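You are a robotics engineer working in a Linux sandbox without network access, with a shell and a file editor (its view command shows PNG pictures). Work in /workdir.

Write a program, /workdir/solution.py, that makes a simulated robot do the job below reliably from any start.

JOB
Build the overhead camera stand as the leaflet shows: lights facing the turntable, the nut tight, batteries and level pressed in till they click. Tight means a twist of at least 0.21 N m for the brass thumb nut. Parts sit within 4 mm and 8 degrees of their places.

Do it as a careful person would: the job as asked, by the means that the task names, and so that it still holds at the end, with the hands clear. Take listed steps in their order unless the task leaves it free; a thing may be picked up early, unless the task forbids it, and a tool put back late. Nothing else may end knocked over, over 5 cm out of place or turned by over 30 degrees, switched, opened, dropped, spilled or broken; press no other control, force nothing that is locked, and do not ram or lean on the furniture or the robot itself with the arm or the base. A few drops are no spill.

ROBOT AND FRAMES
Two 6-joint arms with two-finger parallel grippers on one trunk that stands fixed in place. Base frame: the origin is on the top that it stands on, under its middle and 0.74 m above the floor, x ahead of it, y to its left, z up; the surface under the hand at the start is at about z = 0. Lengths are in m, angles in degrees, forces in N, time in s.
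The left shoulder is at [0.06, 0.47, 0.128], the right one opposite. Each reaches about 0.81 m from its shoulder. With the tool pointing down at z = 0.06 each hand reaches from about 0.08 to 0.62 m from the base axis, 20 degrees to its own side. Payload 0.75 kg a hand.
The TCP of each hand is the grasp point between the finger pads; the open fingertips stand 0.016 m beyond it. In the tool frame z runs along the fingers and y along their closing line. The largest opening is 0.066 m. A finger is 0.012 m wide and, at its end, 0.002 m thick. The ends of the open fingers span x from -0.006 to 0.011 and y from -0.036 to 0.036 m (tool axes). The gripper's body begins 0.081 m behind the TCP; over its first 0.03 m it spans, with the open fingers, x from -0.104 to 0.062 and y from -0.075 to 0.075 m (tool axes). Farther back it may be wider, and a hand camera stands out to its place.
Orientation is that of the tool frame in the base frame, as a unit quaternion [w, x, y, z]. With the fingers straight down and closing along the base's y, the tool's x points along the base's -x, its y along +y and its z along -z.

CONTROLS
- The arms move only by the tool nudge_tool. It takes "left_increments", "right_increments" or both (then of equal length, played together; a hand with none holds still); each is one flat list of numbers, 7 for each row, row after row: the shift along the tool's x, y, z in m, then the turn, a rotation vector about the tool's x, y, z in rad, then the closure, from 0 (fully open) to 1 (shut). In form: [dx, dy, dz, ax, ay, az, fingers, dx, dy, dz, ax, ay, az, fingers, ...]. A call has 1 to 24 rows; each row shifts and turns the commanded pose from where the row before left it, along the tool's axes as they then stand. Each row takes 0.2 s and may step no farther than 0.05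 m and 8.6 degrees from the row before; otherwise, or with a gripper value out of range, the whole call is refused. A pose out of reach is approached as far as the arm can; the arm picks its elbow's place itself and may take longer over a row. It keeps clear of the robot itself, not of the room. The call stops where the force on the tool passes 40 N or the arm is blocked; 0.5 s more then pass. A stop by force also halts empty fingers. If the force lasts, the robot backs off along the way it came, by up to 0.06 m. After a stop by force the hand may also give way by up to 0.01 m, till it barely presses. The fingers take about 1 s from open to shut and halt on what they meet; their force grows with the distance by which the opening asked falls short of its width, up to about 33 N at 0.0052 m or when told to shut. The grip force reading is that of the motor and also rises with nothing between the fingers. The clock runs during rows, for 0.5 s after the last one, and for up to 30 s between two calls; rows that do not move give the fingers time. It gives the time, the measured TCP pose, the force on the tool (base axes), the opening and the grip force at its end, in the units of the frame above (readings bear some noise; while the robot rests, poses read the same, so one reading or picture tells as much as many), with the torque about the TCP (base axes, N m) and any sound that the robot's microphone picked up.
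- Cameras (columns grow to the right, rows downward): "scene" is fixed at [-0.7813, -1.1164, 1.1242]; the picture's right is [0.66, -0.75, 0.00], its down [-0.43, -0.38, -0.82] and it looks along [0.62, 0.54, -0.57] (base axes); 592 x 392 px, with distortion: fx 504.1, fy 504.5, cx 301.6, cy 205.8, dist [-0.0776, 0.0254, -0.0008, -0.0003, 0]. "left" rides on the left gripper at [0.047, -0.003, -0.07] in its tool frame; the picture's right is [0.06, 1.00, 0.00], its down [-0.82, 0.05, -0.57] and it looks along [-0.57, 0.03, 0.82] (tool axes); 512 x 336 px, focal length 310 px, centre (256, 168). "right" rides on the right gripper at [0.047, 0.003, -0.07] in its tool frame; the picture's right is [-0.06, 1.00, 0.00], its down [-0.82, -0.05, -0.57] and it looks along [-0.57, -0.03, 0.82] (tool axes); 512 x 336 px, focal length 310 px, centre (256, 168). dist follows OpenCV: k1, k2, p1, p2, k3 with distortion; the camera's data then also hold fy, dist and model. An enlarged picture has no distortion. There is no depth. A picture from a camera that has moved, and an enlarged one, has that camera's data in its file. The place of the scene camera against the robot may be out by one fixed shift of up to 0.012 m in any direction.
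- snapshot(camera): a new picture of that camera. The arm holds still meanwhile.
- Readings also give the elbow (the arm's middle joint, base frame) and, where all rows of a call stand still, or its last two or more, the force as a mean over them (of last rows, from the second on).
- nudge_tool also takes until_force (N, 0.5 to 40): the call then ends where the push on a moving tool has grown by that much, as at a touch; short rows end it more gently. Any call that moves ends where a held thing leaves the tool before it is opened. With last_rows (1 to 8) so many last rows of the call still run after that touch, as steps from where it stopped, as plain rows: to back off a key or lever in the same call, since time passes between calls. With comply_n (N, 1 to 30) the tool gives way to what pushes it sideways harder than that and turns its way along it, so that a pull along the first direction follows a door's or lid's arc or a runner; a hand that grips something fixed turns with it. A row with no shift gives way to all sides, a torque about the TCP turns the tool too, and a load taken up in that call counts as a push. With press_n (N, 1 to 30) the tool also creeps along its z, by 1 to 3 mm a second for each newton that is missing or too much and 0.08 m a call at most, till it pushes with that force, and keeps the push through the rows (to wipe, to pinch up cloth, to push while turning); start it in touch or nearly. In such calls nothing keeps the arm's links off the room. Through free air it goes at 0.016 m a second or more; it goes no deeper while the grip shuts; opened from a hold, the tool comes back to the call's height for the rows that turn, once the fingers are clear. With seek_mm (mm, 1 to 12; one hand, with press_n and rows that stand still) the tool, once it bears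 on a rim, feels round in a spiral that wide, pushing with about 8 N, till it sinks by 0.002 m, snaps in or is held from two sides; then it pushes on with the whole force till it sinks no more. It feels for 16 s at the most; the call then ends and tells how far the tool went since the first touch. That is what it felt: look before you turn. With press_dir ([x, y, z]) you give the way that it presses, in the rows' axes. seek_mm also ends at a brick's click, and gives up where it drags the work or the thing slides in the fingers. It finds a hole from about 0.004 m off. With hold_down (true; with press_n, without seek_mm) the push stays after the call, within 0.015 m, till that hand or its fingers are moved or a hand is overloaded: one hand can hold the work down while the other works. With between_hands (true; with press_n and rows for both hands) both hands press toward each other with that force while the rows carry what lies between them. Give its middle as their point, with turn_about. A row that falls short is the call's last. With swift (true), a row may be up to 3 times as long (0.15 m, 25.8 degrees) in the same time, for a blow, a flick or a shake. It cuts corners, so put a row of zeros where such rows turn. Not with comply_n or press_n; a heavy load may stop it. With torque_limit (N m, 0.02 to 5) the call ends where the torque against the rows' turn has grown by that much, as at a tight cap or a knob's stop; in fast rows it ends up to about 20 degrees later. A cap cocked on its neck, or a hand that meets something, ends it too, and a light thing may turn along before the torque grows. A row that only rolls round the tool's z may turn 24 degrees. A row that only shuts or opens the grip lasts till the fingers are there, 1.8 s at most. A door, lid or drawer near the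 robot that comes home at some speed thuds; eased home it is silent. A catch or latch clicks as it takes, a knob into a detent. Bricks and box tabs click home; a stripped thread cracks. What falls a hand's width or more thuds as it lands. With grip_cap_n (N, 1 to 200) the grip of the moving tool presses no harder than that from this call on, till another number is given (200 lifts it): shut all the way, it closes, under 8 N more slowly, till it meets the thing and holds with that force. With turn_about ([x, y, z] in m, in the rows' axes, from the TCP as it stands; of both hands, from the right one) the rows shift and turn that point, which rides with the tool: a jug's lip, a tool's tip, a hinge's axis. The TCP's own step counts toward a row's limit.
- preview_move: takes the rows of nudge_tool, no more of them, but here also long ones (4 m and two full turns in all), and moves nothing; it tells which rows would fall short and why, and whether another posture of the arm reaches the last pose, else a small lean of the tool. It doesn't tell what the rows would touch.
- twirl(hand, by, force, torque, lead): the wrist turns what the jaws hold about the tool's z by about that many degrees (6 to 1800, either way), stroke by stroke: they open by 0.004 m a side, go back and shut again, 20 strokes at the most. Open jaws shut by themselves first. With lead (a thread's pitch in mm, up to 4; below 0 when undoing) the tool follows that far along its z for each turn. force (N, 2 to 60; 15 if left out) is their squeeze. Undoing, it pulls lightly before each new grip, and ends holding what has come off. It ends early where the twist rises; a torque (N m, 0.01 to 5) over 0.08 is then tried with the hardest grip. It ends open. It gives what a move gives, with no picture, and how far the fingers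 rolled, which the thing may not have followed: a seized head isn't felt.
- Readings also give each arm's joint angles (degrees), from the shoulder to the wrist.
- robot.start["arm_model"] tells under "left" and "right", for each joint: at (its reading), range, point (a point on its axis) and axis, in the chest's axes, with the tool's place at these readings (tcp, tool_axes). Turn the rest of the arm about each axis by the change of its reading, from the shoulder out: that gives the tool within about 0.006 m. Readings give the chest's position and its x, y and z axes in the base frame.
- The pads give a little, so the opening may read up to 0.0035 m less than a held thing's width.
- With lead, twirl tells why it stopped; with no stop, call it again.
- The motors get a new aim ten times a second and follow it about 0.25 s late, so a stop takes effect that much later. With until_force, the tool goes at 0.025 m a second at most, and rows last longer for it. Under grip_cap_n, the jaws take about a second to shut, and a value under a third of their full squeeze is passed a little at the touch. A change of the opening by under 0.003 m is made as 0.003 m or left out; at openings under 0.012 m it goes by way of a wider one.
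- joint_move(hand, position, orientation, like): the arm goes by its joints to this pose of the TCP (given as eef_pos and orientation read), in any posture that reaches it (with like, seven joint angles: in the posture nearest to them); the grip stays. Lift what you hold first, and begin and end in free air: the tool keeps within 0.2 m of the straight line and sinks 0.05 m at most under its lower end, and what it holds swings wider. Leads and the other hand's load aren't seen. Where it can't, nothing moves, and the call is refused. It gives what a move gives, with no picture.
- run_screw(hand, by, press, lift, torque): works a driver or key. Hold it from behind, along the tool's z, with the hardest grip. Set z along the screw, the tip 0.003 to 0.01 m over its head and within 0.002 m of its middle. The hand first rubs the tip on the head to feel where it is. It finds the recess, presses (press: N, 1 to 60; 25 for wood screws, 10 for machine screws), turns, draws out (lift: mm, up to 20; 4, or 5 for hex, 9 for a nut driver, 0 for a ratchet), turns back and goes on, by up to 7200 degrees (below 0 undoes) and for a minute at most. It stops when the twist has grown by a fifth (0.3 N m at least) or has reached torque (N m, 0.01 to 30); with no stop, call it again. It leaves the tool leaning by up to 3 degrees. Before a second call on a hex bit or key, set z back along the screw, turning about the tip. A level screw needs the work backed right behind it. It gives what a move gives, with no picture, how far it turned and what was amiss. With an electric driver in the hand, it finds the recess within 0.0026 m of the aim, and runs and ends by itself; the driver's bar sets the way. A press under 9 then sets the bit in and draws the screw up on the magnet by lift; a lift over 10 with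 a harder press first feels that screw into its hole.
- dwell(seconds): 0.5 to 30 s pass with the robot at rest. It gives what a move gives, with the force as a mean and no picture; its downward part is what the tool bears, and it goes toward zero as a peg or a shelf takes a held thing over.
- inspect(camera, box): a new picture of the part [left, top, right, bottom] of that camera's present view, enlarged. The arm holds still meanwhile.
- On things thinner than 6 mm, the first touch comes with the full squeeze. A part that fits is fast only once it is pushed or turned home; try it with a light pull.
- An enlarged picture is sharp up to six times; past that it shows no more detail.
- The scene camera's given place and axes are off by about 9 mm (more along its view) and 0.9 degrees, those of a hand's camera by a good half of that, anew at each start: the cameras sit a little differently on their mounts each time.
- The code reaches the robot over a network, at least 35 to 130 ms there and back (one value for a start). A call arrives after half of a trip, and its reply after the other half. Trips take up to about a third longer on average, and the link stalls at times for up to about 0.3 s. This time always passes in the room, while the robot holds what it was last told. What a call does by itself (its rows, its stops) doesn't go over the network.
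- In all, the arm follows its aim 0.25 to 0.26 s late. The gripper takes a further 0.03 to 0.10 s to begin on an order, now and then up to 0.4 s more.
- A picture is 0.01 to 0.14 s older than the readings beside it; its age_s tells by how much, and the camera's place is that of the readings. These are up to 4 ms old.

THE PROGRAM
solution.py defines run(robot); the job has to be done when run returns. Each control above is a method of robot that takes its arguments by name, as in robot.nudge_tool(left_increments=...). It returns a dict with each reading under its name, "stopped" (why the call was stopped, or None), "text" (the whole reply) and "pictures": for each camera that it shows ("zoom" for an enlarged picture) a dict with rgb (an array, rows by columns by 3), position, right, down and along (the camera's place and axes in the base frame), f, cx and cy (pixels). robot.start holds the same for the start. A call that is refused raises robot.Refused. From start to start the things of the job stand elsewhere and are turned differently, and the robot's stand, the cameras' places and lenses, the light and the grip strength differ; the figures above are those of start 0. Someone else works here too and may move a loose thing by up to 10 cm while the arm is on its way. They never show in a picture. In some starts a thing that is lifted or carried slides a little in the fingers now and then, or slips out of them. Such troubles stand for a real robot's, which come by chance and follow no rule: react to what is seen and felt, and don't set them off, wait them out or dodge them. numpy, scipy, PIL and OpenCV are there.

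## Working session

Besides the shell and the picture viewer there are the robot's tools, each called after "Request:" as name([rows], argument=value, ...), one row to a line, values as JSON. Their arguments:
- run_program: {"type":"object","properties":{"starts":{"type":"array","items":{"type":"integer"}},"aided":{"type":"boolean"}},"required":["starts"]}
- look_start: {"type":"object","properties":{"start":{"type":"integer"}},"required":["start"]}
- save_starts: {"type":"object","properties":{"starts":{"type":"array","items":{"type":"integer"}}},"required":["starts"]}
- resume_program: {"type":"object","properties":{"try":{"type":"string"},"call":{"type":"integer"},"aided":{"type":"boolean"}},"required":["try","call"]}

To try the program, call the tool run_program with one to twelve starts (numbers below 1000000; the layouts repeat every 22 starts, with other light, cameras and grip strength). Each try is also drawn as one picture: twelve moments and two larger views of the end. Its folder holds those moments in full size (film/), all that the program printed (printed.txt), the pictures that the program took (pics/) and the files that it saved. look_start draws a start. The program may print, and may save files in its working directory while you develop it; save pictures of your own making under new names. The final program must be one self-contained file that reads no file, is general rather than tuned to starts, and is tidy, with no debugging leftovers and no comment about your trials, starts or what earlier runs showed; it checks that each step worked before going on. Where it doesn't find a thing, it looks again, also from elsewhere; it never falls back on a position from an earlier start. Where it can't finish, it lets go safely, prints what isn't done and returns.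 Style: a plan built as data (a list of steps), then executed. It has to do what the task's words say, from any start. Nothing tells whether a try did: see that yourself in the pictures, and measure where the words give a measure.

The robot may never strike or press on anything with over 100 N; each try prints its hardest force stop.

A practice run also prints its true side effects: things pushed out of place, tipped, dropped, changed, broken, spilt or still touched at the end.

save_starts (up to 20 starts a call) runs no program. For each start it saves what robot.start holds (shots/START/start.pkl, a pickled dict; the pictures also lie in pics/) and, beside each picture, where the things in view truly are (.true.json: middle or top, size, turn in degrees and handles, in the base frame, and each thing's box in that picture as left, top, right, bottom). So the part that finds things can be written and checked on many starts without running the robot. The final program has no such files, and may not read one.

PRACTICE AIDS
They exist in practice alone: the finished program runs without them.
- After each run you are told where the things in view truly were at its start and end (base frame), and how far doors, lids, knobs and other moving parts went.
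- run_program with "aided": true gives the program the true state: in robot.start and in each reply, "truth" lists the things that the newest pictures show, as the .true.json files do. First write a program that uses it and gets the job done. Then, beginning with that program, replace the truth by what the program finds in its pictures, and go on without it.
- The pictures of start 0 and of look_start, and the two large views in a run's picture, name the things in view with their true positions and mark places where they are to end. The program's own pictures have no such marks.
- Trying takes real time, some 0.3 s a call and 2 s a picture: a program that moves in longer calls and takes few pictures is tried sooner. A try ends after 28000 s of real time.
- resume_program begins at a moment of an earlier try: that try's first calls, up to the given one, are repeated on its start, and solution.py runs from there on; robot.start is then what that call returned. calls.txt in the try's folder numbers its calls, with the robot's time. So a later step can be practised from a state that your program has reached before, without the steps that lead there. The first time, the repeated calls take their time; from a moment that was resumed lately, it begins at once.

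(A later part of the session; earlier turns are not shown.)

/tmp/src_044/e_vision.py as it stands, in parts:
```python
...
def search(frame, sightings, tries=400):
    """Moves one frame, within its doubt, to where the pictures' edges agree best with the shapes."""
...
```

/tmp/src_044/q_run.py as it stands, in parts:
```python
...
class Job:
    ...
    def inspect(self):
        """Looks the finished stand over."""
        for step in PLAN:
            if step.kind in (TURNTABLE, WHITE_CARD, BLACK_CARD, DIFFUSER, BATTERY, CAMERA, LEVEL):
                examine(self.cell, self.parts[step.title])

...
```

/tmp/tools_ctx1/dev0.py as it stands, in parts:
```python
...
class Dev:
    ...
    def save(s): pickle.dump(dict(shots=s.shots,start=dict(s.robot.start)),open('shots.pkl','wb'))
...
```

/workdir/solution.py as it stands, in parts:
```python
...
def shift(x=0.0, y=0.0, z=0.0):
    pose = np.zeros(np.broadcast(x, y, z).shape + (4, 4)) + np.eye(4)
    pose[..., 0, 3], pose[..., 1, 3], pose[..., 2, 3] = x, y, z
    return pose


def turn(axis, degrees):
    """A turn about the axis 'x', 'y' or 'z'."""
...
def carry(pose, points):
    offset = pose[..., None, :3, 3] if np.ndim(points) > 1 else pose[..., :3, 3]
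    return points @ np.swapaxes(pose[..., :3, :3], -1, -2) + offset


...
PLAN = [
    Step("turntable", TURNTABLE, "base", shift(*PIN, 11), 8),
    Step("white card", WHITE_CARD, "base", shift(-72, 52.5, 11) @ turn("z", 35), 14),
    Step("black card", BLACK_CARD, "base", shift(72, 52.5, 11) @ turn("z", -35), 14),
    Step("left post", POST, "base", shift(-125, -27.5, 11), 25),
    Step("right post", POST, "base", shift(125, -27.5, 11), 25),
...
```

Request:
run_program(starts=[34,35,36,37,38,39,40,41,42,43])

```text
start 34: the program ran to its end; ended at 2418 s after 1448 calls; force stops 0; side effects: none; picture: runs/044_start34/film.png
truly, at the start (base frame, m): stand base middle [0.308, -0.018, 0.031], turned -93.0 degrees; turntable middle [0.277, -0.264, 0.014], turned 118.0 degrees; camera column middle [0.44, 0.426, 0.1], turned -120.0 degrees; camera arm middle [0.301, 0.192, 0.009], turned -91.0 degrees; small camera middle [0.525, -0.345, 0.025], turned -64.0 degrees; light post middle [0.393, 0.454, 0.046], turned -120.0 degrees; panel light middle [0.277, 0.328, 0.025], turned 36.0 degrees; daylight diffuser middle [0.241, -0.397, 0.038], turned -125.0 degrees; light post middle [0.488, 0.398, 0.046], turned -120.0 degrees; panel light middle [0.062, 0.279, 0.025], turned 156.0 degrees; white bounce card middle [0.314, -0.447, 0.049], turned -125.0 degrees; black bounce card middle [0.35, -0.472, 0.049], turned -125.0 degrees; brass thumb nut middle [0.548, -0.207, 0.008], turned -131.0 degrees; bubble level middle [0.127, -0.171, 0.008], turned -99.0 degrees; light battery middle [0.358, 0.272, 0.007], turned -172.0 degrees; light battery middle [0.092, -0.032, 0.007], turned 105.0 degrees
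truly, at the end (base frame, m): stand base middle [0.308, -0.018, 0.031], turned -93.0 degrees; turntable middle [0.28, -0.017, 0.025], turned 1.0 degrees; camera column middle [0.384, -0.022, 0.105], turned 87.0 degrees; camera arm middle [0.326, -0.019, 0.179], turned -94.0 degrees; small camera middle [0.278, -0.016, 0.185], turned 86.0 degrees; light post middle [0.286, 0.109, 0.051], turned -93.0 degrees; panel light middle [0.286, 0.119, 0.1], turned -3.0 degrees; daylight diffuser middle [0.285, 0.099, 0.115], turned -3.0 degrees; light post middle [0.275, -0.143, 0.051], turned 87.0 degrees; panel light middle [0.274, -0.152, 0.1], turned 177.0 degrees; daylight diffuser middle [0.275, -0.132, 0.115], turned -3.0 degrees; white bounce card middle [0.363, 0.052, 0.054], turned 123.0 degrees; black bounce card middle [0.356, -0.093, 0.054], turned -128.0 degrees; brass thumb nut middle [0.382, -0.023, 0.192], turned 168.0 degrees; bubble level middle [0.332, -0.02, 0.191], turned 104.0 degrees; light battery middle [0.287, 0.137, 0.113], turned 178.0 degrees
The left battery clicked in.
The right battery clicked in.
The nut holds a twist of 0.41 N m.
The level clicked in.
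The camera stand is built.

start 35: the program ran to its end; ended at 2562 s after 1488 calls; force stops 0; side effects: none; picture: runs/044_start35/film.png
truly, at the start (base frame, m): stand base middle [0.386, -0.095, 0.031], turned -88.0 degrees; turntable middle [0.047, -0.215, 0.014], turned -152.0 degrees; camera column middle [0.347, 0.278, 0.1], turned -84.0 degrees; camera arm middle [0.564, 0.209, 0.009], turned 148.0 degrees; small camera middle [0.463, -0.302, 0.025], turned -90.0 degrees; light post middle [0.292, 0.272, 0.046], turned -84.0 degrees; panel light middle [0.173, 0.335, 0.025], turned -42.0 degrees; daylight diffuser middle [0.276, -0.332, 0.038], turned -126.0 degrees; light post middle [0.402, 0.283, 0.046], turned -84.0 degrees; panel light middle [0.367, 0.183, 0.025], turned 125.0 degrees; daylight diffuser middle [0.311, -0.358, 0.038], turned -126.0 degrees; white bounce card middle [0.347, -0.385, 0.049], turned -126.0 degrees; black bounce card middle [0.382, -0.411, 0.049], turned -126.0 degrees; brass thumb nut middle [0.508, -0.492, 0.008], turned -3.0 degrees; bubble level middle [0.363, -0.578, 0.008], turned -132.0 degrees; light battery middle [0.464, 0.388, 0.007], turned -171.0 degrees
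truly, at the end (base frame, m): stand base middle [0.386, -0.095, 0.031], turned -88.0 degrees; turntable middle [0.358, -0.095, 0.025], turned -106.0 degrees; camera column middle [0.462, -0.093, 0.105], turned -88.0 degrees; camera arm middle [0.404, -0.094, 0.179], turned -89.0 degrees; small camera middle [0.357, -0.094, 0.185], turned -89.0 degrees; light post middle [0.362, -0.222, 0.051], turned -178.0 degrees; panel light middle [0.355, 0.04, 0.1], turned 2.0 degrees; daylight diffuser middle [0.356, 0.02, 0.115], turned -178.0 degrees; light post middle [0.355, 0.03, 0.051], turned 2.0 degrees; panel light middle [0.362, -0.231, 0.1], turned -178.0 degrees; daylight diffuser middle [0.361, -0.211, 0.115], turned 2.0 degrees; white bounce card middle [0.434, -0.024, 0.053], turned 127.0 degrees; black bounce card middle [0.444, -0.167, 0.053], turned -123.0 degrees; brass thumb nut middle [0.461, -0.093, 0.192], turned -69.0 degrees; bubble level middle [0.411, -0.094, 0.191], turned 155.0 degrees; light battery middle [0.355, 0.058, 0.113], turned -178.0 degrees
Trouble: the left arm was stopped (out of reach)
The left battery clicked in.
The right battery clicked in.
The nut holds a twist of 0.43 N m.
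The level clicked in.
The camera stand is built.

start 36: the program ran to its end; ended at 2472 s after 1425 calls; force stops 0; side effects: none; picture: runs/044_start36/film.png
truly, at the start (base frame, m): stand base middle [0.302, -0.01, 0.031], turned -93.0 degrees; turntable middle [0.253, -0.248, 0.014], turned 5.0 degrees; camera column middle [0.328, 0.427, 0.1], turned -96.0 degrees; camera arm middle [0.298, 0.195, 0.009], turned -90.0 degrees; small camera middle [0.474, -0.108, 0.025], turned 78.0 degrees; light post middle [0.274, 0.433, 0.046], turned -96.0 degrees; panel light middle [0.468, 0.072, 0.025], turned -80.0 degrees; daylight diffuser middle [0.372, -0.309, 0.038], turned -116.0 degrees; light post middle [0.383, 0.421, 0.046], turned -96.0 degrees; panel light middle [0.425, 0.248, 0.025], turned -70.0 degrees; daylight diffuser middle [0.411, -0.329, 0.038], turned -116.0 degrees; white bounce card middle [0.451, -0.348, 0.049], turned -116.0 degrees; black bounce card middle [0.49, -0.368, 0.049], turned -116.0 degrees; brass thumb nut middle [0.243, -0.403, 0.008], turned -180.0 degrees; bubble level middle [0.462, -0.237, 0.008], turned -73.0 degrees; light battery middle [0.11, 0.279, 0.007], turned -29.0 degrees
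truly, at the end (base frame, m): stand base middle [0.302, -0.01, 0.031], turned -93.0 degrees; turntable middle [0.274, -0.009, 0.025], turned -107.0 degrees; camera column middle [0.379, -0.014, 0.105], turned -93.0 degrees; camera arm middle [0.32, -0.011, 0.179], turned -93.0 degrees; small camera middle [0.272, -0.008, 0.185], turned 87.0 degrees; light post middle [0.281, 0.118, 0.051], turned -93.0 degrees; panel light middle [0.268, -0.144, 0.1], turned 177.0 degrees; daylight diffuser middle [0.281, 0.107, 0.115], turned 177.0 degrees; panel light middle [0.282, 0.127, 0.1], turned -3.0 degrees; daylight diffuser middle [0.269, -0.124, 0.115], turned -3.0 degrees; white bounce card middle [0.361, 0.062, 0.053], turned -58.0 degrees; black bounce card middle [0.352, -0.084, 0.054], turned 52.0 degrees; brass thumb nut middle [0.377, -0.014, 0.192], turned 63.0 degrees; bubble level middle [0.327, -0.011, 0.191], turned 78.0 degrees; light battery middle [0.267, -0.162, 0.113], turned -3.0 degrees; light battery middle [0.283, 0.145, 0.113], turned 177.0 degrees
The left battery clicked in.
The right battery clicked in.
The nut holds a twist of 0.47 N m.
The level clicked in.
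The camera stand is built.

start 37: the program ran to its end; ended at 2705 s after 1487 calls; force stops 0; side effects: none; picture: runs/044_start37/film.png
truly, at the start (base frame, m): stand base middle [0.267, 0.122, 0.031], turned 4.0 degrees; turntable middle [0.289, -0.128, 0.014], turned 73.0 degrees; camera column middle [0.361, 0.495, 0.1], turned -74.0 degrees; camera arm middle [0.42, 0.304, 0.009], turned -109.0 degrees; small camera middle [0.124, -0.124, 0.025], turned 161.0 degrees; light post middle [0.308, 0.48, 0.046], turned -74.0 degrees; panel light middle [0.208, 0.541, 0.025], turned -126.0 degrees; daylight diffuser middle [0.198, -0.308, 0.038], turned -110.0 degrees; light post middle [0.413, 0.51, 0.046], turned -74.0 degrees; panel light middle [0.231, 0.293, 0.025], turned 49.0 degrees; white bounce card middle [0.281, -0.338, 0.049], turned -110.0 degrees; black bounce card middle [0.322, -0.353, 0.049], turned -110.0 degrees; brass thumb nut middle [0.189, -0.032, 0.008], turned 4.0 degrees; bubble level middle [0.462, -0.395, 0.008], turned 113.0 degrees; light battery middle [0.427, -0.048, 0.007], turned -7.0 degrees; light battery middle [0.406, 0.631, 0.007], turned 145.0 degrees
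truly, at the end (base frame, m): stand base middle [0.267, 0.122, 0.031], turned 4.0 degrees; turntable middle [0.269, 0.095, 0.025], turned -91.0 degrees; camera column middle [0.261, 0.198, 0.105], turned -176.0 degrees; camera arm middle [0.265, 0.14, 0.179], turned 3.0 degrees; small camera middle [0.268, 0.092, 0.185], turned -178.0 degrees; light post middle [0.143, 0.086, 0.051], turned -86.0 degrees; panel light middle [0.404, 0.103, 0.1], turned -86.0 degrees; daylight diffuser middle [0.384, 0.101, 0.115], turned 94.0 degrees; light post middle [0.395, 0.102, 0.051], turned 94.0 degrees; panel light middle [0.134, 0.086, 0.1], turned 94.0 degrees; daylight diffuser middle [0.154, 0.086, 0.115], turned 94.0 degrees; white bounce card middle [0.19, 0.173, 0.053], turned 39.0 degrees; black bounce card middle [0.333, 0.176, 0.053], turned -31.0 degrees; brass thumb nut middle [0.261, 0.196, 0.192], turned -77.0 degrees; bubble level middle [0.264, 0.147, 0.191], turned 168.0 degrees; light battery middle [0.115, 0.084, 0.113], turned 94.0 degrees
The left battery clicked in.
The right battery clicked in.
The nut holds a twist of 0.44 N m.
The level clicked in.
The camera stand is built.

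start 38: the program ran to its end; ended at 2481 s after 1478 calls; force stops 0; side effects: none; picture: runs/044_start38/film.png
truly, at the start (base frame, m): stand base middle [0.281, 0.116, 0.031], turned -94.0 degrees; turntable middle [0.101, -0.146, 0.014], turned 85.0 degrees; camera column middle [0.364, 0.57, 0.1], turned -57.0 degrees; camera arm middle [0.268, 0.354, 0.009], turned -87.0 degrees; small camera middle [0.349, -0.112, 0.025], turned 173.0 degrees; light post middle [0.318, 0.539, 0.046], turned -57.0 degrees; panel light middle [0.225, 0.487, 0.025], turned 140.0 degrees; daylight diffuser middle [0.231, -0.244, 0.038], turned -92.0 degrees; light post middle [0.41, 0.6, 0.046], turned -57.0 degrees; panel light middle [0.104, 0.329, 0.025], turned 80.0 degrees; daylight diffuser middle [0.275, -0.246, 0.038], turned -92.0 degrees; white bounce card middle [0.319, -0.248, 0.049], turned -92.0 degrees; black bounce card middle [0.363, -0.249, 0.049], turned -92.0 degrees; brass thumb nut middle [0.092, -0.288, 0.008], turned 87.0 degrees; bubble level middle [0.113, 0.225, 0.008], turned -124.0 degrees; light battery middle [0.423, 0.403, 0.007], turned 105.0 degrees
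truly, at the end (base frame, m): stand base middle [0.281, 0.116, 0.031], turned -94.0 degrees; turntable middle [0.254, 0.117, 0.025], turned -22.0 degrees; camera column middle [0.357, 0.11, 0.105], turned 176.0 degrees; camera arm middle [0.299, 0.115, 0.179], turned -95.0 degrees; small camera middle [0.252, 0.12, 0.185], turned -95.0 degrees; panel light middle [0.262, 0.253, 0.1], turned -4.0 degrees; daylight diffuser middle [0.261, 0.233, 0.115], turned -4.0 degrees; light post middle [0.262, 0.243, 0.051], turned -94.0 degrees; panel light middle [0.244, -0.018, 0.1], turned 176.0 degrees; daylight diffuser middle [0.245, 0.002, 0.115], turned -4.0 degrees; white bounce card middle [0.341, 0.186, 0.053], turned 121.0 degrees; black bounce card middle [0.325, 0.043, 0.053], turned -129.0 degrees; brass thumb nut middle [0.355, 0.111, 0.192], turned 156.0 degrees; bubble level middle [0.305, 0.115, 0.191], turned 111.0 degrees; light battery middle [0.264, 0.271, 0.113], turned -4.0 degrees; light battery middle [0.243, -0.036, 0.113], turned -4.0 degrees
The left battery clicked in.
The right battery clicked in.
The nut holds a twist of 0.35 N m.
The level clicked in.
The camera stand is built.

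start 39: the program ran to its end; ended at 2476 s after 1410 calls; force stops 0; side effects: none; picture: runs/044_start39/film.png
truly, at the start (base frame, m): stand base middle [0.318, 0.08, 0.031], turned -90.0 degrees; turntable middle [0.244, -0.158, 0.014], turned 16.0 degrees; camera column middle [0.264, 0.541, 0.1], turned -79.0 degrees; camera arm middle [0.24, 0.336, 0.009], turned -94.0 degrees; small camera middle [0.415, -0.17, 0.025], turned 91.0 degrees; light post middle [0.21, 0.53, 0.046], turned -79.0 degrees; panel light middle [0.517, 0.375, 0.025], turned 107.0 degrees; daylight diffuser middle [0.244, -0.295, 0.038], turned -96.0 degrees; light post middle [0.318, 0.552, 0.046], turned -79.0 degrees; panel light middle [0.384, 0.282, 0.025], turned -165.0 degrees; daylight diffuser middle [0.288, -0.299, 0.038], turned -96.0 degrees; white bounce card middle [0.332, -0.304, 0.049], turned -96.0 degrees; black bounce card middle [0.376, -0.309, 0.049], turned -96.0 degrees; brass thumb nut middle [0.401, -0.425, 0.008], turned -107.0 degrees; bubble level middle [0.096, -0.193, 0.008], turned -25.0 degrees; light battery middle [0.281, 0.423, 0.007], turned -66.0 degrees
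truly, at the end (base frame, m): stand base middle [0.318, 0.08, 0.031], turned -90.0 degrees; turntable middle [0.29, 0.08, 0.025], turned -160.0 degrees; camera column middle [0.394, 0.08, 0.105], turned 180.0 degrees; camera arm middle [0.336, 0.081, 0.179], turned -90.0 degrees; small camera middle [0.288, 0.08, 0.185], turned 90.0 degrees; light post middle [0.29, -0.046, 0.051], turned 0.0 degrees; panel light middle [0.29, 0.215, 0.1], turned 0.0 degrees; daylight diffuser middle [0.291, 0.196, 0.115], turned 180.0 degrees; light post middle [0.29, 0.206, 0.051], turned -90.0 degrees; panel light middle [0.291, -0.055, 0.1], turned 180.0 degrees; daylight diffuser middle [0.291, -0.036, 0.115], turned 0.0 degrees; white bounce card middle [0.374, 0.153, 0.053], turned -55.0 degrees; black bounce card middle [0.37, 0.009, 0.054], turned -125.0 degrees; brass thumb nut middle [0.392, 0.081, 0.192], turned -170.0 degrees; bubble level middle [0.343, 0.081, 0.191], turned -19.0 degrees; light battery middle [0.29, 0.234, 0.113], turned -180.0 degrees
The left battery clicked in.
The right battery clicked in.
The nut holds a twist of 0.41 N m.
The level clicked in.
The camera stand is built.

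start 40: the program ran to its end; ended at 2932 s after 1596 calls; force stops 0; side effects: none; picture: runs/044_start40/film.png
truly, at the start (base frame, m): stand base middle [0.303, -0.113, 0.031], turned -86.0 degrees; turntable middle [0.233, -0.375, 0.014], turned -63.0 degrees; camera column middle [0.322, 0.247, 0.1], turned -92.0 degrees; camera arm middle [0.468, -0.036, 0.009], turned 2.0 degrees; small camera middle [0.39, -0.423, 0.025], turned 133.0 degrees; light post middle [0.267, 0.249, 0.046], turned -92.0 degrees; panel light middle [0.131, 0.208, 0.025], turned 129.0 degrees; light post middle [0.377, 0.245, 0.046], turned -92.0 degrees; panel light middle [0.506, 0.133, 0.025], turned 133.0 degrees; white bounce card middle [0.289, -0.544, 0.049], turned -102.0 degrees; black bounce card middle [0.332, -0.553, 0.049], turned -102.0 degrees; brass thumb nut middle [0.52, -0.481, 0.008], turned 45.0 degrees; bubble level middle [0.064, -0.172, 0.008], turned -104.0 degrees; light battery middle [0.51, 0.265, 0.007], turned -160.0 degrees; light battery middle [0.302, 0.357, 0.007], turned -154.0 degrees; post block middle [0.322, 0.247, 0.015], turned -2.0 degrees
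truly, at the end (base frame, m): stand base middle [0.303, -0.113, 0.031], turned -86.0 degrees; turntable middle [0.275, -0.115, 0.025], turned 4.0 degrees; camera column middle [0.379, -0.108, 0.105], turned -86.0 degrees; camera arm middle [0.321, -0.112, 0.179], turned -86.0 degrees; small camera middle [0.274, -0.115, 0.185], turned 94.0 degrees; light post middle [0.266, 0.011, 0.051], turned -86.0 degrees; panel light middle [0.266, 0.02, 0.1], turned 4.0 degrees; daylight diffuser middle [0.268, 0.0, 0.115], turned -176.0 degrees; panel light middle [0.285, -0.25, 0.1], turned -176.0 degrees; daylight diffuser middle [0.284, -0.23, 0.115], turned -176.0 degrees; white bounce card middle [0.353, -0.035, 0.053], turned -51.0 degrees; black bounce card middle [0.359, -0.182, 0.054], turned 59.0 degrees; brass thumb nut middle [0.377, -0.109, 0.192], turned -79.0 degrees; bubble level middle [0.328, -0.112, 0.191], turned 110.0 degrees; light battery middle [0.286, -0.269, 0.113], turned 4.0 degrees; light battery middle [0.265, 0.038, 0.113], turned 4.0 degrees
The left battery clicked in.
The right battery clicked in.
Trouble: the camera arm is not where it was
Trouble: the right arm was stopped (stopped in row 4 (right hand): the held thing left the tool; the commanded pose is now the measured one)
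The nut holds a twist of 0.40 N m.
The level clicked in.
The camera stand is built.

start 41: the program ran to its end; ended at 2355 s after 1343 calls; force stops 0; side effects: none; picture: runs/044_start41/film.png
truly, at the start (base frame, m): stand base middle [0.321, -0.117, 0.031], turned 91.0 degrees; turntable middle [0.276, -0.38, 0.014], turned -82.0 degrees; camera column middle [0.259, 0.336, 0.1], turned -73.0 degrees; camera arm middle [0.293, 0.123, 0.009], turned -71.0 degrees; small camera middle [0.412, -0.325, 0.025], turned -111.0 degrees; light post middle [0.206, 0.32, 0.046], turned -73.0 degrees; panel light middle [0.487, 0.179, 0.025], turned -103.0 degrees; daylight diffuser middle [0.242, -0.545, 0.038], turned -87.0 degrees; light post middle [0.311, 0.352, 0.046], turned -73.0 degrees; panel light middle [0.56, 0.259, 0.025], turned -172.0 degrees; daylight diffuser middle [0.286, -0.543, 0.038], turned -87.0 degrees; white bounce card middle [0.329, -0.54, 0.049], turned -87.0 degrees; black bounce card middle [0.373, -0.537, 0.049], turned -87.0 degrees; brass thumb nut middle [0.497, -0.456, 0.008], turned 6.0 degrees; bubble level middle [0.091, -0.193, 0.008], turned -75.0 degrees; light battery middle [0.117, -0.054, 0.007], turned 46.0 degrees
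truly, at the end (base frame, m): stand base middle [0.321, -0.117, 0.031], turned 91.0 degrees; turntable middle [0.348, -0.116, 0.025], turned 22.0 degrees; camera column middle [0.244, -0.119, 0.105], turned -89.0 degrees; camera arm middle [0.302, -0.118, 0.179], turned 90.0 degrees; small camera middle [0.351, -0.118, 0.185], turned -89.0 degrees; light post middle [0.35, -0.243, 0.051], turned 1.0 degrees; panel light middle [0.351, -0.252, 0.1], turned -179.0 degrees; daylight diffuser middle [0.35, -0.232, 0.115], turned -179.0 degrees; light post middle [0.346, 0.009, 0.051], turned 91.0 degrees; panel light middle [0.346, 0.019, 0.1], turned 1.0 degrees; daylight diffuser middle [0.346, -0.001, 0.115], turned -179.0 degrees; white bounce card middle [0.269, -0.19, 0.054], turned -54.0 degrees; black bounce card middle [0.263, -0.045, 0.053], turned 56.0 degrees; brass thumb nut middle [0.246, -0.119, 0.192], turned -171.0 degrees; bubble level middle [0.296, -0.118, 0.191], turned 41.0 degrees; light battery middle [0.351, -0.27, 0.113], turned -179.0 degrees
The left battery clicked in.
The right battery clicked in.
The nut holds a twist of 0.38 N m.
The level clicked in.
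The camera stand is built.

start 42: the program ran to its end; ended at 2468 s after 1406 calls; force stops 0; side effects: none; picture: runs/044_start42/film.png
truly, at the start (base frame, m): stand base middle [0.284, 0.002, 0.031], turned 2.0 degrees; turntable middle [0.184, -0.195, 0.014], turned -101.0 degrees; camera column middle [0.34, 0.488, 0.1], turned -71.0 degrees; camera arm middle [0.252, 0.237, 0.009], turned -63.0 degrees; small camera middle [0.026, -0.156, 0.025], turned 34.0 degrees; light post middle [0.288, 0.47, 0.046], turned -71.0 degrees; panel light middle [0.078, 0.121, 0.025], turned 29.0 degrees; light post middle [0.392, 0.506, 0.046], turned -71.0 degrees; panel light middle [0.395, 0.213, 0.025], turned -168.0 degrees; white bounce card middle [0.312, -0.371, 0.049], turned -87.0 degrees; black bounce card middle [0.356, -0.369, 0.049], turned -87.0 degrees; brass thumb nut middle [0.402, -0.188, 0.008], turned 26.0 degrees; bubble level middle [0.069, -0.095, 0.008], turned 33.0 degrees; light battery middle [0.264, 0.364, 0.007], turned -110.0 degrees; light battery middle [0.15, 0.336, 0.007], turned -90.0 degrees; camera stand leaflet middle [0.563, 0.072, 0.133], turned -92.0 degrees
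truly, at the end (base frame, m): stand base middle [0.284, 0.002, 0.031], turned 2.0 degrees; turntable middle [0.284, -0.025, 0.025], turned 32.0 degrees; camera column middle [0.282, 0.078, 0.105], turned -178.0 degrees; camera arm middle [0.283, 0.02, 0.179], turned 1.0 degrees; small camera middle [0.284, -0.028, 0.185], turned -179.0 degrees; light post middle [0.159, -0.029, 0.051], turned -88.0 degrees; panel light middle [0.149, -0.029, 0.1], turned 92.0 degrees; daylight diffuser middle [0.169, -0.029, 0.115], turned 92.0 degrees; light post middle [0.411, -0.022, 0.051], turned 2.0 degrees; panel light middle [0.42, -0.022, 0.1], turned -88.0 degrees; daylight diffuser middle [0.4, -0.023, 0.115], turned 92.0 degrees; white bounce card middle [0.209, 0.056, 0.053], turned 37.0 degrees; black bounce card middle [0.352, 0.054, 0.053], turned -33.0 degrees; brass thumb nut middle [0.281, 0.077, 0.192], turned -37.0 degrees; bubble level middle [0.283, 0.027, 0.191], turned 56.0 degrees; light battery middle [0.439, -0.021, 0.113], turned 91.0 degrees
The left battery clicked in.
The right battery clicked in.
The nut holds a twist of 0.39 N m.
The level clicked in.
The camera stand is built.

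start 43: the program ran to its end; ended at 2661 s after 1491 calls; force stops 0; side effects: none; picture: runs/044_start43/film.png
truly, at the start (base frame, m): stand base middle [0.315, 0.0, 0.031], turned -94.0 degrees; turntable middle [0.244, -0.295, 0.014], turned -172.0 degrees; camera column middle [0.34, 0.302, 0.1], turned -81.0 degrees; camera arm middle [0.092, 0.156, 0.009], turned 11.0 degrees; small camera middle [0.214, -0.403, 0.025], turned 148.0 degrees; light post middle [0.285, 0.294, 0.046], turned -81.0 degrees; panel light middle [0.113, 0.315, 0.025], turned -107.0 degrees; daylight diffuser middle [0.359, -0.334, 0.038], turned -107.0 degrees; light post middle [0.394, 0.311, 0.046], turned -81.0 degrees; panel light middle [0.323, 0.473, 0.025], turned 4.0 degrees; daylight diffuser middle [0.401, -0.347, 0.038], turned -107.0 degrees; white bounce card middle [0.443, -0.36, 0.049], turned -107.0 degrees; black bounce card middle [0.485, -0.373, 0.049], turned -107.0 degrees; brass thumb nut middle [0.478, -0.218, 0.008], turned -115.0 degrees; light battery middle [0.581, 0.378, 0.007], turned 124.0 degrees; light battery middle [0.124, -0.092, 0.007], turned 14.0 degrees
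truly, at the end (base frame, m): stand base middle [0.315, 0.001, 0.031], turned -94.0 degrees; turntable middle [0.287, 0.002, 0.025], turned 39.0 degrees; camera column middle [0.391, -0.005, 0.105], turned -94.0 degrees; camera arm middle [0.333, -0.001, 0.179], turned -95.0 degrees; small camera middle [0.286, 0.002, 0.185], turned 85.0 degrees; panel light middle [0.279, -0.133, 0.1], turned 176.0 degrees; daylight diffuser middle [0.295, 0.118, 0.115], turned 176.0 degrees; light post middle [0.296, 0.128, 0.051], turned 86.0 degrees; panel light middle [0.297, 0.137, 0.1], turned -4.0 degrees; daylight diffuser middle [0.28, -0.113, 0.115], turned -4.0 degrees; white bounce card middle [0.376, 0.07, 0.053], turned -59.0 degrees; black bounce card middle [0.365, -0.078, 0.053], turned 51.0 degrees; brass thumb nut middle [0.39, -0.006, 0.192], turned -23.0 degrees; bubble level middle [0.34, -0.002, 0.191], turned -161.0 degrees; light battery middle [0.298, 0.156, 0.113], turned -4.0 degrees; light battery middle [0.277, -0.151, 0.113], turned 176.0 degrees
The left battery clicked in.
The right battery clicked in.
Trouble: the right arm was stopped (stopped in row 1 (left hand): the held thing left the tool; the commanded pose is now the measured one)
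Trouble: the right arm can't reach there
The nut holds a twist of 0.39 N m.
The level clicked in.
The camera stand is built.
```

```bash
cd /workdir; cmp solution.py keep_044.py && echo same; ls runs/044_start43 runs/044_start43/film; python3 - <<'EOF'
from PIL import Image
import glob
ims=[]
for k in range(34,44):
    im=Image.open(f'/workdir/runs/044_start{k}/film.png'); 
    f=sorted(glob.glob(f'/workdir/runs/044_start{k}/film/*.png'))[-1]; a=Image.open(f); ims.append(a)
print(ims[0].size)
W,H=ims[0].size
out=Image.new('RGB',(5*300,2*260))
for i,a in enumerate(ims):
    c=a.crop((int(W*.2),int(H*.25),int(W*.72),int(H*.93))).resize((300,260),Image.LANCZOS); out.paste(c,(i%5*300,i//5*260))
out.save('/tmp/ends.png')
EOF
```

```text
same
runs/044_start43:
calls.txt
film
film.png
pics
printed.txt
solution.py

runs/044_start43/film:
00_0s.png
01_64s.png
02_126s.png
03_267s.png
04_412s.png
05_633s.png
06_917s.png
07_1131s.png
08_1396s.png
09_1823s.png
10_2243s.png
11_2661s.png
(640, 400)
```

View /tmp/ends.png

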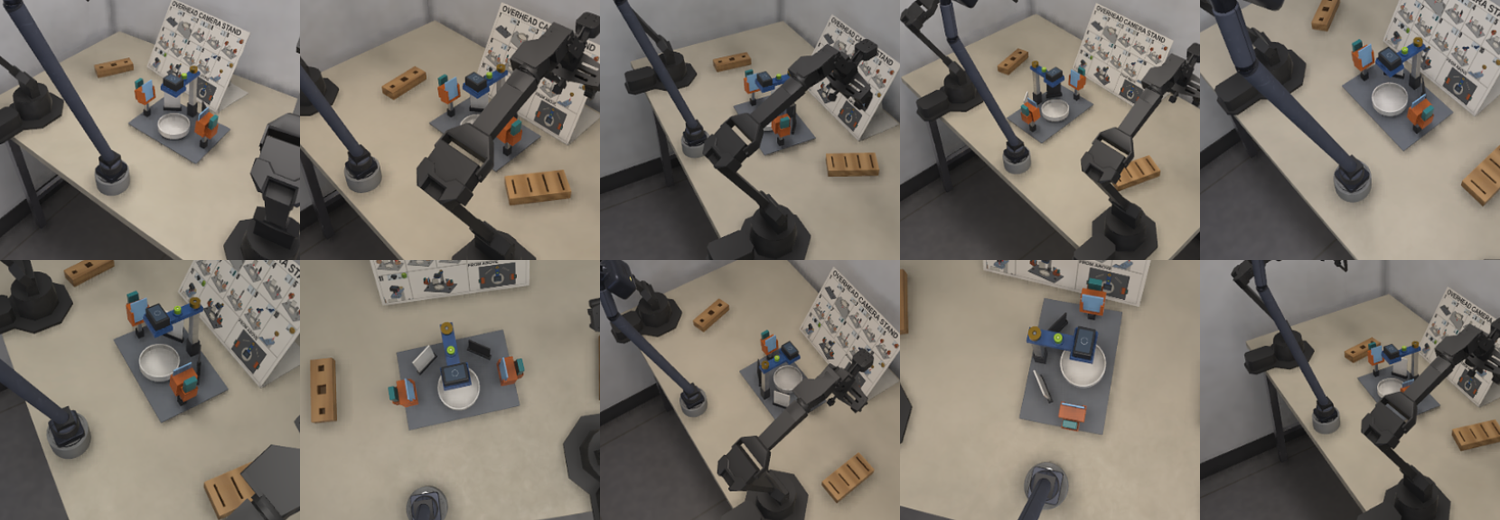

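```bash
cd /workdir && grep -n -i -E "start [0-9]|trial|debug|earlier run|todo|print\(" solution.py | cut -c1-170; grep -n "#" solution.py | grep -v "# ------" | cut -c1-170; cat src/head.txt; cat > /tmp/chk.py <<'EOF'
import sys; sys.path.insert(0,'/workdir/tools')
from truthcell import *
# true end places of run 044 (mm): base x,y,yaw; turntable; column; arm; camera; white; black; nut; level
R={34:((308,-18,-93),(280,-17),(384,-22),(326,-19),(278,-16),(363,52),(356,-93),(382,-23),(332,-20)),
35:((386,-95,-88),(358,-95),(462,-93),(404,-94),(357,-94),(434,-24),(444,-167),(461,-93),(411,-94)),
36:((302,-10,-93),(274,-9),(379,-14),(320,-11),(272,-8),(361,62),(352,-84),(377,-14),(327,-11)),
37:((267,122,4),(269,95),(261,198),(265,140),(268,92),(190,173),(333,176),(261,196),(264,147)),
38:((281,116,-94),(254,117),(357,110),(299,115),(252,120),(341,186),(325,43),(355,111),(305,115)),
39:((318,80,-90),(290,80),(394,80),(336,81),(288,80),(374,153),(370,9),(392,81),(343,81)),
40:((303,-113,-86),(275,-115),(379,-108),(321,-112),(274,-115),(353,-35),(359,-182),(377,-109),(328,-112)),
41:((321,-117,91),(348,-116),(244,-119),(302,-118),(351,-118),(269,-190),(263,-45),(246,-119),(296,-118)),
42:((284,2,2),(284,-25),(282,78),(283,20),(284,-28),(209,56),(352,54),(281,77),(283,27)),
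43:((315,1,-94),(287,2),(391,-5),(333,-1),(286,2),(376,70),(365,-78),(390,-6),(340,-2))}
T=['turntable','column','arm','camera','white card','black card','nut','level']; print(T)
for k,(b,*ps) in R.items():
    nom={'base':shift(b[0],b[1])@turn('z',b[2])}; mid={}
    for s in PLAN: nom[s.title]=nom[s.on]@s.seat; mid[s.title]=carry(nom[s.title],s.kind.shape.middle)
    print(k,[round(float(np.linalg.norm(np.array(p)-mid[t][:2])),1) for t,p in zip(T,ps)])
EOF
OMP_NUM_THREADS=1 python3 /tmp/chk.py
```

```text
1566:class Trials:
1623:    trials = Trials(cell, thing, evidence, spot, need, 20 if tumbled else 4)
1624:    silhouette, size = trials.silhouette, shape.high - shape.low
1634:    trials.weigh(poses + [thing.rested] * bool(thing.rested_near(spot)), doubt)
1635:    if tumbled and trials.best() is not NOWHERE:
1636:        trials.weigh([trials.best() @ alike for alike in look_alikes(kind)], doubt)
1637:    pose = trials.best()
2466:                print(f"The nut holds a twist of {twist:.2f} N m.")
2710:                print(f"The {step.title} " + ("clicked in." if clicked else "is all the way down, but made no click."))
2757:                print("Trouble:", caught)
2771:                print("Trouble:", trouble)
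2780:        print("Giving up:", failure)
2783:    print("Not done: " + ", ".join(left) if left else "The camera stand is built.")
423:TIP_EDGES = {-1: TIP + [4.8, 0, 0], 1: TIP - [4.8, 0, 0]}  # the lower edge of the fingers' end, for each sense of tilt
440:FOOT_BERTH = Shape(cylinder(212, (0, 84)), cylinder(115, (0, 158)), spacing=8)  # the robot keeps its hand out of these
462:# A paint is a mean and a spread of brightness, warmth and greenness, as logarithms relative to the table's colour.
581:SWELL = 0.2  # glare and shade make a whole outline seem about that much too wide or too narrow
858:STIFFNESS = np.array([2500, 4700, 4200, 1200, 1500, 500])  # N mm for each degree
2361:TIGHT, SURE_TWIST, AMPLE_TWIST = 0.21, 0.27, 0.32  # N m
2630:# A part goes to its seat on an earlier part. It meets the seat's mouth, and then a catch or thread, that much higher.
2631:# A light sits loosely on its post, and tips back under a battery's weight.
"""Builds the overhead camera stand. Lengths are in mm, angles in degrees."""
['turntable', 'column', 'arm', 'camera', 'white card', 'black card', 'nut', 'level']
34 [0.7, 1.4, 2.5, 2.6, 1.5, 0.7, 3.5, 3.5]
35 [1.1, 1.6, 2.5, 2.5, 3.4, 3.6, 2.6, 2.5]
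36 [0.7, 0.4, 2.5, 2.6, 4.0, 1.5, 2.4, 2.5]
37 [0.4, 1.4, 2.5, 2.7, 4.0, 4.0, 3.4, 2.7]
38 [1.0, 1.4, 2.5, 2.6, 3.2, 4.2, 3.3, 3.6]
39 [0.5, 1.5, 2.7, 2.5, 3.6, 1.1, 3.6, 2.7]
40 [0.6, 1.4, 2.5, 1.6, 3.7, 1.6, 3.6, 2.6]
41 [0.7, 0.8, 1.6, 2.9, 0.8, 4.4, 2.6, 2.5]
42 [1.1, 1.6, 2.5, 2.7, 4.2, 3.7, 2.5, 2.5]
43 [1.1, 1.4, 2.5, 1.8, 3.7, 4.4, 2.8, 2.7]
```

```bash
cd /workdir; python3 - <<'EOF'
import glob,re
for r in sorted(glob.glob('runs/03[359]_start*')):
    L=open(r+'/log.txt').read().split('\n'); out=[]
    for c,t in(('wcard','white card'),('bcard','black card')):
        h=''.join((re.search(c+r' [^ ]*/(\d+)',l) or [0,'.'])[1][:1] for l in L if l.startswith('  TRUE'))
        b=next((l for l in L if 'BUILT '+t in l),''); m=re.search(r'\[([^\]]*)\]',b); v=m.group(1).split() if m else ['?']*6
        i=max((k for k,l in enumerate(L[:L.index(b)]) if l.startswith('   lower')),default=None) if b else None
        lo=re.search(r'off \[([^\]]*)\]',L[i]).group(1).split() if i else ['?']*6
        out.append('%-17s seen %5s held y %4s rx %4s'%(h,v[3],lo[1],lo[3]))
    print(r[5:].ljust(13),' | '.join(out))
EOF
```

```text
033_start88   .10000000000000   seen   0.7 held y  1.4 rx  0.2 | ..4444444.44455   seen  -3.7 held y -0.3 rx   0.
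033_start89   .445566666666666  seen    4. held y  0.3 rx -0.1 | ..00000000000000  seen    0. held y -1.3 rx -0.4
033_start90   .444444455555666  seen   4.2 held y  0.2 rx  0.2 | ..06666666666666  seen   0.1 held y  -1. rx -0.3
033_start91   .000000000000000  seen  -0.1 held y -0.1 rx -0.3 | ..66666666666666  seen  -5.8 held y  1.6 rx  0.4
033_start92   .333333344555666  seen   3.2 held y  0.9 rx  0.1 | ..06666666666666  seen   0.1 held y -0.3 rx -0.1
033_start93   .222222222222222  seen    2. held y -2.3 rx -0.1 | ..44444445555666  seen   4.3 held y  0.4 rx  0.2
033_start94   .066666666666666  seen   0.1 held y  0.3 rx  0.4 | ..66666666666666  seen  -5.7 held y -0.6 rx  -0.
033_start96   .666666666666666  seen  -5.5 held y -0.4 rx   0. | ..66666666666666  seen   6.1 held y  0.7 rx -0.1
033_start98   .666666666666666  seen  -5.9 held y  0.4 rx  0.1 | ..06666666666666  seen   0.1 held y -0.5 rx  0.1
033_start99   .34445566666666   seen   3.3 held y  0.1 rx   0. | ..0000000000000   seen    0. held y  0.4 rx  -0.
035_start110  .333333333444555  seen   3.4 held y  1.4 rx  0.2 | ..10000000000000  seen   0.7 held y   0. rx  0.1
035_start111  .666666666666666  seen    6. held y  0.5 rx  -0. | ..10000000000000  seen   1.3 held y -1.2 rx  -0.
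035_start112  .266666666666666  seen  -1.7 held y  0.4 rx  0.1 | ..44444444555666  seen   4.2 held y -0.4 rx  0.1
035_start113  .666666666666666  seen    6. held y  1.1 rx   0. | ..10000000000000  seen  -0.5 held y  0.1 rx  0.1
035_start114  .000000000000000  seen   0.2 held y  0.8 rx  0.4 | ..66666666666666  seen  -5.9 held y -0.5 rx  -0.
035_start115  .000000000000000  seen  -0.1 held y  -0. rx   0. | ..66666666666666  seen   -6. held y  0.3 rx -0.1
035_start116  .100000000000000  seen   1.3 held y  0.6 rx  0.1 | ..66666666666666  seen  -6.1 held y -0.3 rx  -0.
035_start117  .666666666666666  seen  -5.9 held y -0.6 rx -0.2 | ..06666666666666  seen  -0.2 held y  0.6 rx  0.1
035_start119  .26666666666666666 seen   2.3 held y  0.3 rx -0.1 | ..0000000000000000 seen  -0.3 held y -0.3 rx  0.2
035_start121  .110000000000000  seen  -1.1 held y   1. rx  0.3 | ..00000000000000  seen  -0.2 held y -0.7 rx  -0.
039_start15   .100000066666     seen  -1.1 held y  1.6 rx   0. | ..66666666666     seen  -5.8 held y -0.6 rx  0.2
039_start16   .000000000000000  seen   0.5 held y  0.4 rx  -0. | ..66666666666666  seen    6. held y -0.2 rx -0.2
039_start19   .066666666666666  seen   0.3 held y -1.4 rx -0.4 | ..06666666666666  seen    0. held y -0.3 rx  0.1
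039_start21   .000000000000000  seen   -0. held y  1.3 rx   0. | ..10000000000000  seen   1.3 held y  0.4 rx -0.2
```

```bash
cd /workdir && awk '/## white card/,/## right post/' runs/039_start19/log.txt | grep -v "^      run\|settle" | cut -c1-200 | sed 's/ eyes.*//' | head -60; ls runs/039_start19/pics | sed -n 40,46p
```

```text
## white card real 355 cpu 71 mem 224
  take white bounce card right to seat tilt 1 pad [ 0.  0. 77.] call 124
   see 7 1.4s card 0.87/287 d[-0.2, -0.0, 0.0, -0.0, 0.6, 0.0] rack 0.85/616 d[0.7, 0.5, 0.0, 0.2, -0.0, -0.1] card 0.99/396 d[-0.0, 1.5, 0.0, 1.0, -0.2, 0.1] diffuser 0.53/270 d[0.1, 0.2, 0.0, 0.0, -
   see 8 1.2s card 0.91/175 d[0.7, -1.0, 0.0, -0.3, -0.1, -0.5] rack 0.80/519 d[-0.1, -0.3, 0.0, 0.2, 0.1, -0.0] card 0.93/421 d[-0.1, -0.7, -0.0, -0.7, -0.3, -0.1] diffuser 0.66/204 d[0.2, 0.7, -0.0,
  took gap 2.9
   see 9 2.9s card 0.93/1578 d[1.0, 0.6, -0.7, 0.3, 0.1, -0.1] turntable 0.92/1624 d[0.1, 0.2, -0.1, -0.2, -0.1, -0.0] base 0.88/3321 d[-0.9, -0.0, 0.0, -0.0, -0.0, 0.0]
   look call 146 off [ 4.2  0.3 19.6  0.8  0.3  0.4] F [-0.7, 0.3, 1.6] gap 2.9
   see 10 3.5s card 0.86/1488 d[0.2, -0.8, -0.3, -0.6, -0.2, -0.1] turntable 0.93/2162 d[-0.1, 0.2, -0.1, 0.3, 0.1, 0.0] base 0.90/3034 d[0.4, 0.0, -0.0, -0.0, 0.0, -0.1]
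   look call 154 off [-0.5 -0.1 17.2 -0.1 -0.4 -0.2] F [-0.3, 0.6, 0.4] gap 2.9
   line_up call 158 off [-0.5 -0.1 17.5  0.1  0.2  0.1] F [0.5, 1.2, 0.8] gap 2.9
   see 11 2.7s card 0.92/1224 d[-0.0, 0.6, 1.0, 0.4, -0.0, -0.1] turntable 0.92/2209 d[0.0, -0.1, -0.1, 0.0, 0.0, 0.0] base 0.86/3013 d[-0.0, -0.2, 0.0, 0.0, -0.0, 0.1]
   look call 164 off [-0.9  0.4  8.5 -0.2  0.4  0.1] F [0.6, 0.0, 1.9] gap 2.9
   enter call 164 off [-0.9  0.4  8.5 -0.2  0.4  0.1] F [0.6, 0.0, 1.9] gap 2.9
   lower call 166 off [-0.7 -1.4  0.6 -0.4  0.1  0.2] F [0.3, 1.1, 11.2] gap 2.9
   see 12 2.5s card 0.94/1355 d[-0.9, 0.1, -0.3, 0.3, 0.0, 0.4] turntable 0.90/1669 d[-0.1, -0.1, 0.1, -0.2, 0.0, -0.0] base 0.87/3310 d[0.1, 0.3, -0.0, -0.0, 0.0, -0.1]
   look call 173 off [-0.9  0.1  0.   0.3  0.   0.4] F [-0.3, -0.3, -2.8] gap 14.7
   release call 173 off [-0.9  0.1  0.   0.3  0.   0.4] F [-0.3, -0.3, -2.8] gap 14.7
  BUILT white card [-0.9  0.1  0.   0.3  0.   0.4] true [ 3.2 -6.1  0.3] tilt 0 yaw 126.0
  TRUE turn 1,0,0/0 wcard -1,-0,0/0
== checkpoint black_card_173 call 173 t 366.1
## black card real 479 cpu 87 mem 224
  take black bounce card right to seat tilt 0 pad [ 0.  0. 77.] call 173
   see 13 0.7s rack 0.73/795 d[0.2, 1.4, 0.1, 0.1, -0.0, -0.2] card 0.98/376 d[-0.3, 1.0, -0.0, 0.1, -0.6, 0.3]
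   see 14 0.7s rack 0.69/613 d[-0.1, -0.1, -0.0, 0.1, 0.0, -0.0] card 0.98/403 d[-0.1, -0.2, -0.0, -0.3, -0.3, 0.1]
  took gap 2.9
   see 15 3.3s base 0.80/4083 d[-0.2, 0.2, -0.0, 0.0, 0.0, 0.0] turntable 0.92/1254 d[0.1, -0.3, 0.4, -0.1, 0.2, 0.0] card 0.78/1612 d[-0.6, 0.6, -0.3, 0.2, 0.7, -0.1]
   look call 199 off [ 0.5  0.4 21.1  0.4  1.  -0.2] F [0.4, 0.6, 0.9] gap 2.9
   line_up call 205 off [-0.2  0.5 18.   0.2  0.2 -0.1] F [0.0, 0.3, 1.9] gap 2.9
   see 16 2.8s base 0.88/3348 d[-0.1, -0.5, 0.0, 0.0, -0.0, 0.1] turntable 0.93/1337 d[-0.1, 0.1, 0.0, -0.1, 0.0, -0.0] card 0.78/1223 d[0.2, 0.2, -0.2, 0.2, 0.2, 0.1]
   look call 211 off [-0.2 -0.3  6.5 -0.1  0.6 -0.2] F [0.3, 0.2, 1.5] gap 2.9
   enter call 211 off [-0.2 -0.3  6.5 -0.1  0.6 -0.2] F [0.3, 0.2, 1.5] gap 2.9
   lower call 213 off [ 0.6 -0.3  0.4  0.1  0.1 -0.2] F [-0.2, -0.3, 8.1] gap 2.9
   see 17 2.4s base 0.90/3345 d[0.4, 0.3, -0.0, -0.0, 0.0, -0.1] turntable 0.91/1443 d[-0.1, 0.0, -0.0, -0.1, 0.1, 0.0] card 0.79/1245 d[0.0, -0.5, -0.3, 0.0, 0.0, -0.2]
   look call 220 off [ 0.  -0.5 -0.1  0.   0.  -0.2] F [-0.6, 2.1, -1.8] gap 14.7
   release call 220 off [ 0.  -0.5 -0.1  0.   0.  -0.2] F [-0.6, 2.1, -1.8] gap 14.7
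  BUILT black card [ 0.  -0.5  0.   0.   0.  -0.2] true [ 2.8 -5.6  0.4] tilt 0 yaw 56.0
  TRUE turn 1,0,0/0 wcard -3,3,-0/6 bcard -0,0,0/0
== checkpoint left_post_220 call 220 t 455.2
## left post real 604 cpu 99 mem 224
  take light post left to air tilt 74 pad [-2.  0. 43.] call 220
   see 18 0.8s block 0.96/447 d[-0.6, -1.4, -0.0, 0.1, 0.1, 0.1] column 0.95/442 d[0.7, -0.5, 0.0, -0.2, 0.8, 0.8] post 0.76/398 d[0.5, 0.0, 0.3, -0.3, -1.6, -0.1]
   ! 226 nudge_tool None left hand out of reach, approached as far as the arm can: row 4 (row 4: the arm would meet the robot's body; short by 0.003 m and 0.0 degrees)|left joints allow a turn about t
== checkpoint mend_226 call 226 t 480.6
== checkpoint left_post_227 call 227 t 483.1
## left post real 636 cpu 109 mem 224
  take light post left to table tilt 61 pad [-2.  0. 63.] call 227
   see 19 0.8s block 0.92/935 d[-0.7, -1.2, -0.0, -0.0, -0.0, -0.1] column 0.98/167 d[-0.1, -0.0, -0.0, -0.2, -0.3, 0.0] post 0.88/390 d[0.2, -0.2, 0.0, -0.0, 0.4, -0.3]
   see 20 0.8s block 0.95/479 d[-0.0, 0.0, -0.0, -0.1, -0.0, -0.2] column 0.92/113 d[0.4, 0.1, -0.0, -0.3, 0.8, -0.1] post 0.95/305 d[-0.2, -0.4, -0.0, -0.2, 0.8, -0.1]
  took gap 10.9
   see 21 0.8s post 0.92/350 d[0.4, -0.3, -1.4, 0.1, 0.6, 0.5]
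   see 22 0.4s post 0.89/479 d[-0.0, 1.6, 1.3, 0.3, 0.0, -0.1] battery 0.78/128 d[1.9, 0.1, 0.0, 0.0, -0.7, -0.0]
  take light post right to seat tilt 30 pad [-2.  0. 63.] call 252
   see 23 0.4s post 0.92/497 d[0.1, -0.6, 0.4, -0.0, -0.2, -0.1]
   see 24 0.3s post 0.93/392 d[0.0, -0.3, 0.1, -0.1, -0.1, -0.1]
  took gap 10.9
   see 25 2.0s post 0.86/1377 d[-1.2, -0.4, 0.7, -0.0, -0.1, -0.5] base 0.90/2422 d[-0.3, -0.6, 0.0, 0.0, -0.0, -0.1]
   look call 278 off [-0.7  2.2 31.1  0.3 -0.3 -0.6] F [0.0, -0.2, 1.1] gap 10.9
   line_up call 280 off [-0.2 -0.1 29.4 -0.3 -0.1  0.1] F [0.5, 0.4, 1.7] gap 10.9
   wiggle call 283 off [ 0.8 -0.5 19.3 -0.1 -0.1  0.4] F [-1.0, -0.8, -0.5] gap 10.9
   see 26 2.1s post 0.82/1318 d[-1.3, 0.0, 0.0, 0.0, 1.1, -0.2] base 0.91/2580 d[0.2, 0.3, -0.0, -0.0, 0.0, 0.0]
062_zoom.png
067_right.json
067_right.png
070_zoom.json
070_zoom.png
074_zoom.json
074_zoom.png
```

```bash
cd /workdir && cat > solution.py <<'EOF'
import numpy as np
def run(robot):
    out=[]
    for s in [0.5,1,2,3,5,5,10,10,10,20,30,30]:
        t=robot.dwell(seconds=s)["t"]
        r=robot.inspect(camera="left",box=[180,100,330,200])
        c=[x for x in r["truth"] if x["name"]=="white bounce card"]
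        out.append((round(t),c[0].get("tilt"),c[0]["centre"]) if c else (round(t),None))
    print(out); print(c)
EOF
sed -n 164,180p runs/039_start19/calls.txt | tr '\n' ';'
```

```text
164 351.5 s snapshot;165 355.8 s nudge_tool;166 356.8 s nudge_tool;167 357.6 s nudge_tool;168 358.6 s nudge_tool;169 360.8 s nudge_tool;170 360.9 s inspect;171 366.1 s nudge_tool;172 366.1 s inspect;173 366.2 s snapshot;174 370.5 s nudge_tool;175 375.9 s nudge_tool;176 376.9 s nudge_tool;177 377.0 s inspect;178 379.1 s nudge_tool;179 379.9 s nudge_tool;180 381.6 s nudge_tool;
```

Request:
resume_program(try="039_start19", call=173, aided=true)

```text
start 19: the program ran to its end; ended at 501 s after 24 calls; force stops 0; side effects: none; picture: runs/045_start19/film.png
truly, at the start (base frame, m): stand base middle [0.321, -0.117, 0.031], turned 91.0 degrees; turntable middle [0.276, -0.38, 0.014], turned -82.0 degrees; camera column middle [0.259, 0.336, 0.1], turned -73.0 degrees; camera arm middle [0.293, 0.123, 0.009], turned -71.0 degrees; small camera middle [0.412, -0.325, 0.025], turned -111.0 degrees; light post middle [0.206, 0.32, 0.046], turned -73.0 degrees; panel light middle [0.487, 0.179, 0.025], turned -103.0 degrees; daylight diffuser middle [0.242, -0.545, 0.038], turned -87.0 degrees; light post middle [0.311, 0.352, 0.046], turned -73.0 degrees; panel light middle [0.56, 0.259, 0.025], turned -172.0 degrees; daylight diffuser middle [0.286, -0.543, 0.038], turned -87.0 degrees; white bounce card middle [0.329, -0.54, 0.049], turned -87.0 degrees; black bounce card middle [0.373, -0.537, 0.049], turned -87.0 degrees; brass thumb nut middle [0.497, -0.456, 0.008], turned 6.0 degrees; bubble level middle [0.091, -0.193, 0.008], turned -75.0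 degrees; light battery middle [0.117, -0.054, 0.007], turned 46.0 degrees
truly, at the end (base frame, m): stand base middle [0.321, -0.117, 0.031], turned 91.0 degrees; turntable middle [0.348, -0.116, 0.025], turned 30.0 degrees; camera column middle [0.259, 0.336, 0.1], turned -73.0 degrees; camera arm middle [0.293, 0.123, 0.009], turned -71.0 degrees; small camera middle [0.412, -0.325, 0.025], turned -111.0 degrees; light post middle [0.206, 0.32, 0.046], turned -73.0 degrees; panel light middle [0.487, 0.179, 0.025], turned -103.0 degrees; daylight diffuser middle [0.243, -0.545, 0.038], turned -87.0 degrees; light post middle [0.311, 0.352, 0.046], turned -73.0 degrees; panel light middle [0.56, 0.259, 0.025], turned -172.0 degrees; daylight diffuser middle [0.286, -0.542, 0.038], turned -87.0 degrees; white bounce card middle [0.27, -0.191, 0.054], turned 126.0 degrees; black bounce card middle [0.374, -0.537, 0.049], turned -87.0 degrees; brass thumb nut middle [0.497, -0.456, 0.008], turned 6.0 degrees; bubble level middle [0.091, -0.193, 0.008], turned -75.0 degrees; light battery middle [0.117, -0.054, 0.007], turned 46.0 degrees
[(367, 0, [0.27, -0.191, 0.054]), (369, 0, [0.27, -0.191, 0.054]), (372, 0, [0.27, -0.191, 0.054]), (375, 0, [0.27, -0.191, 0.054]), (381, 0, [0.27, -0.191, 0.054]), (387, 0, [0.27, -0.191, 0.054]), (398, 0, [0.27, -0.191, 0.054]), (408, 0, [0.27, -0.191, 0.054]), (419, 0, [0.27, -0.191, 0.054]), (440, 0, [0.27, -0.191, 0.054]), (470, 0, [0.27, -0.191, 0.054]), (501, 0, [0.27, -0.191, 0.054])]
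[{'name': 'white bounce card', 'centre': [0.27, -0.191, 0.054], 'size': [0.06, 0.004, 0.085], 'yaw': 126.0, 'tilt': 0, 'foot_top_z': [0.011, 0.096]}]
```

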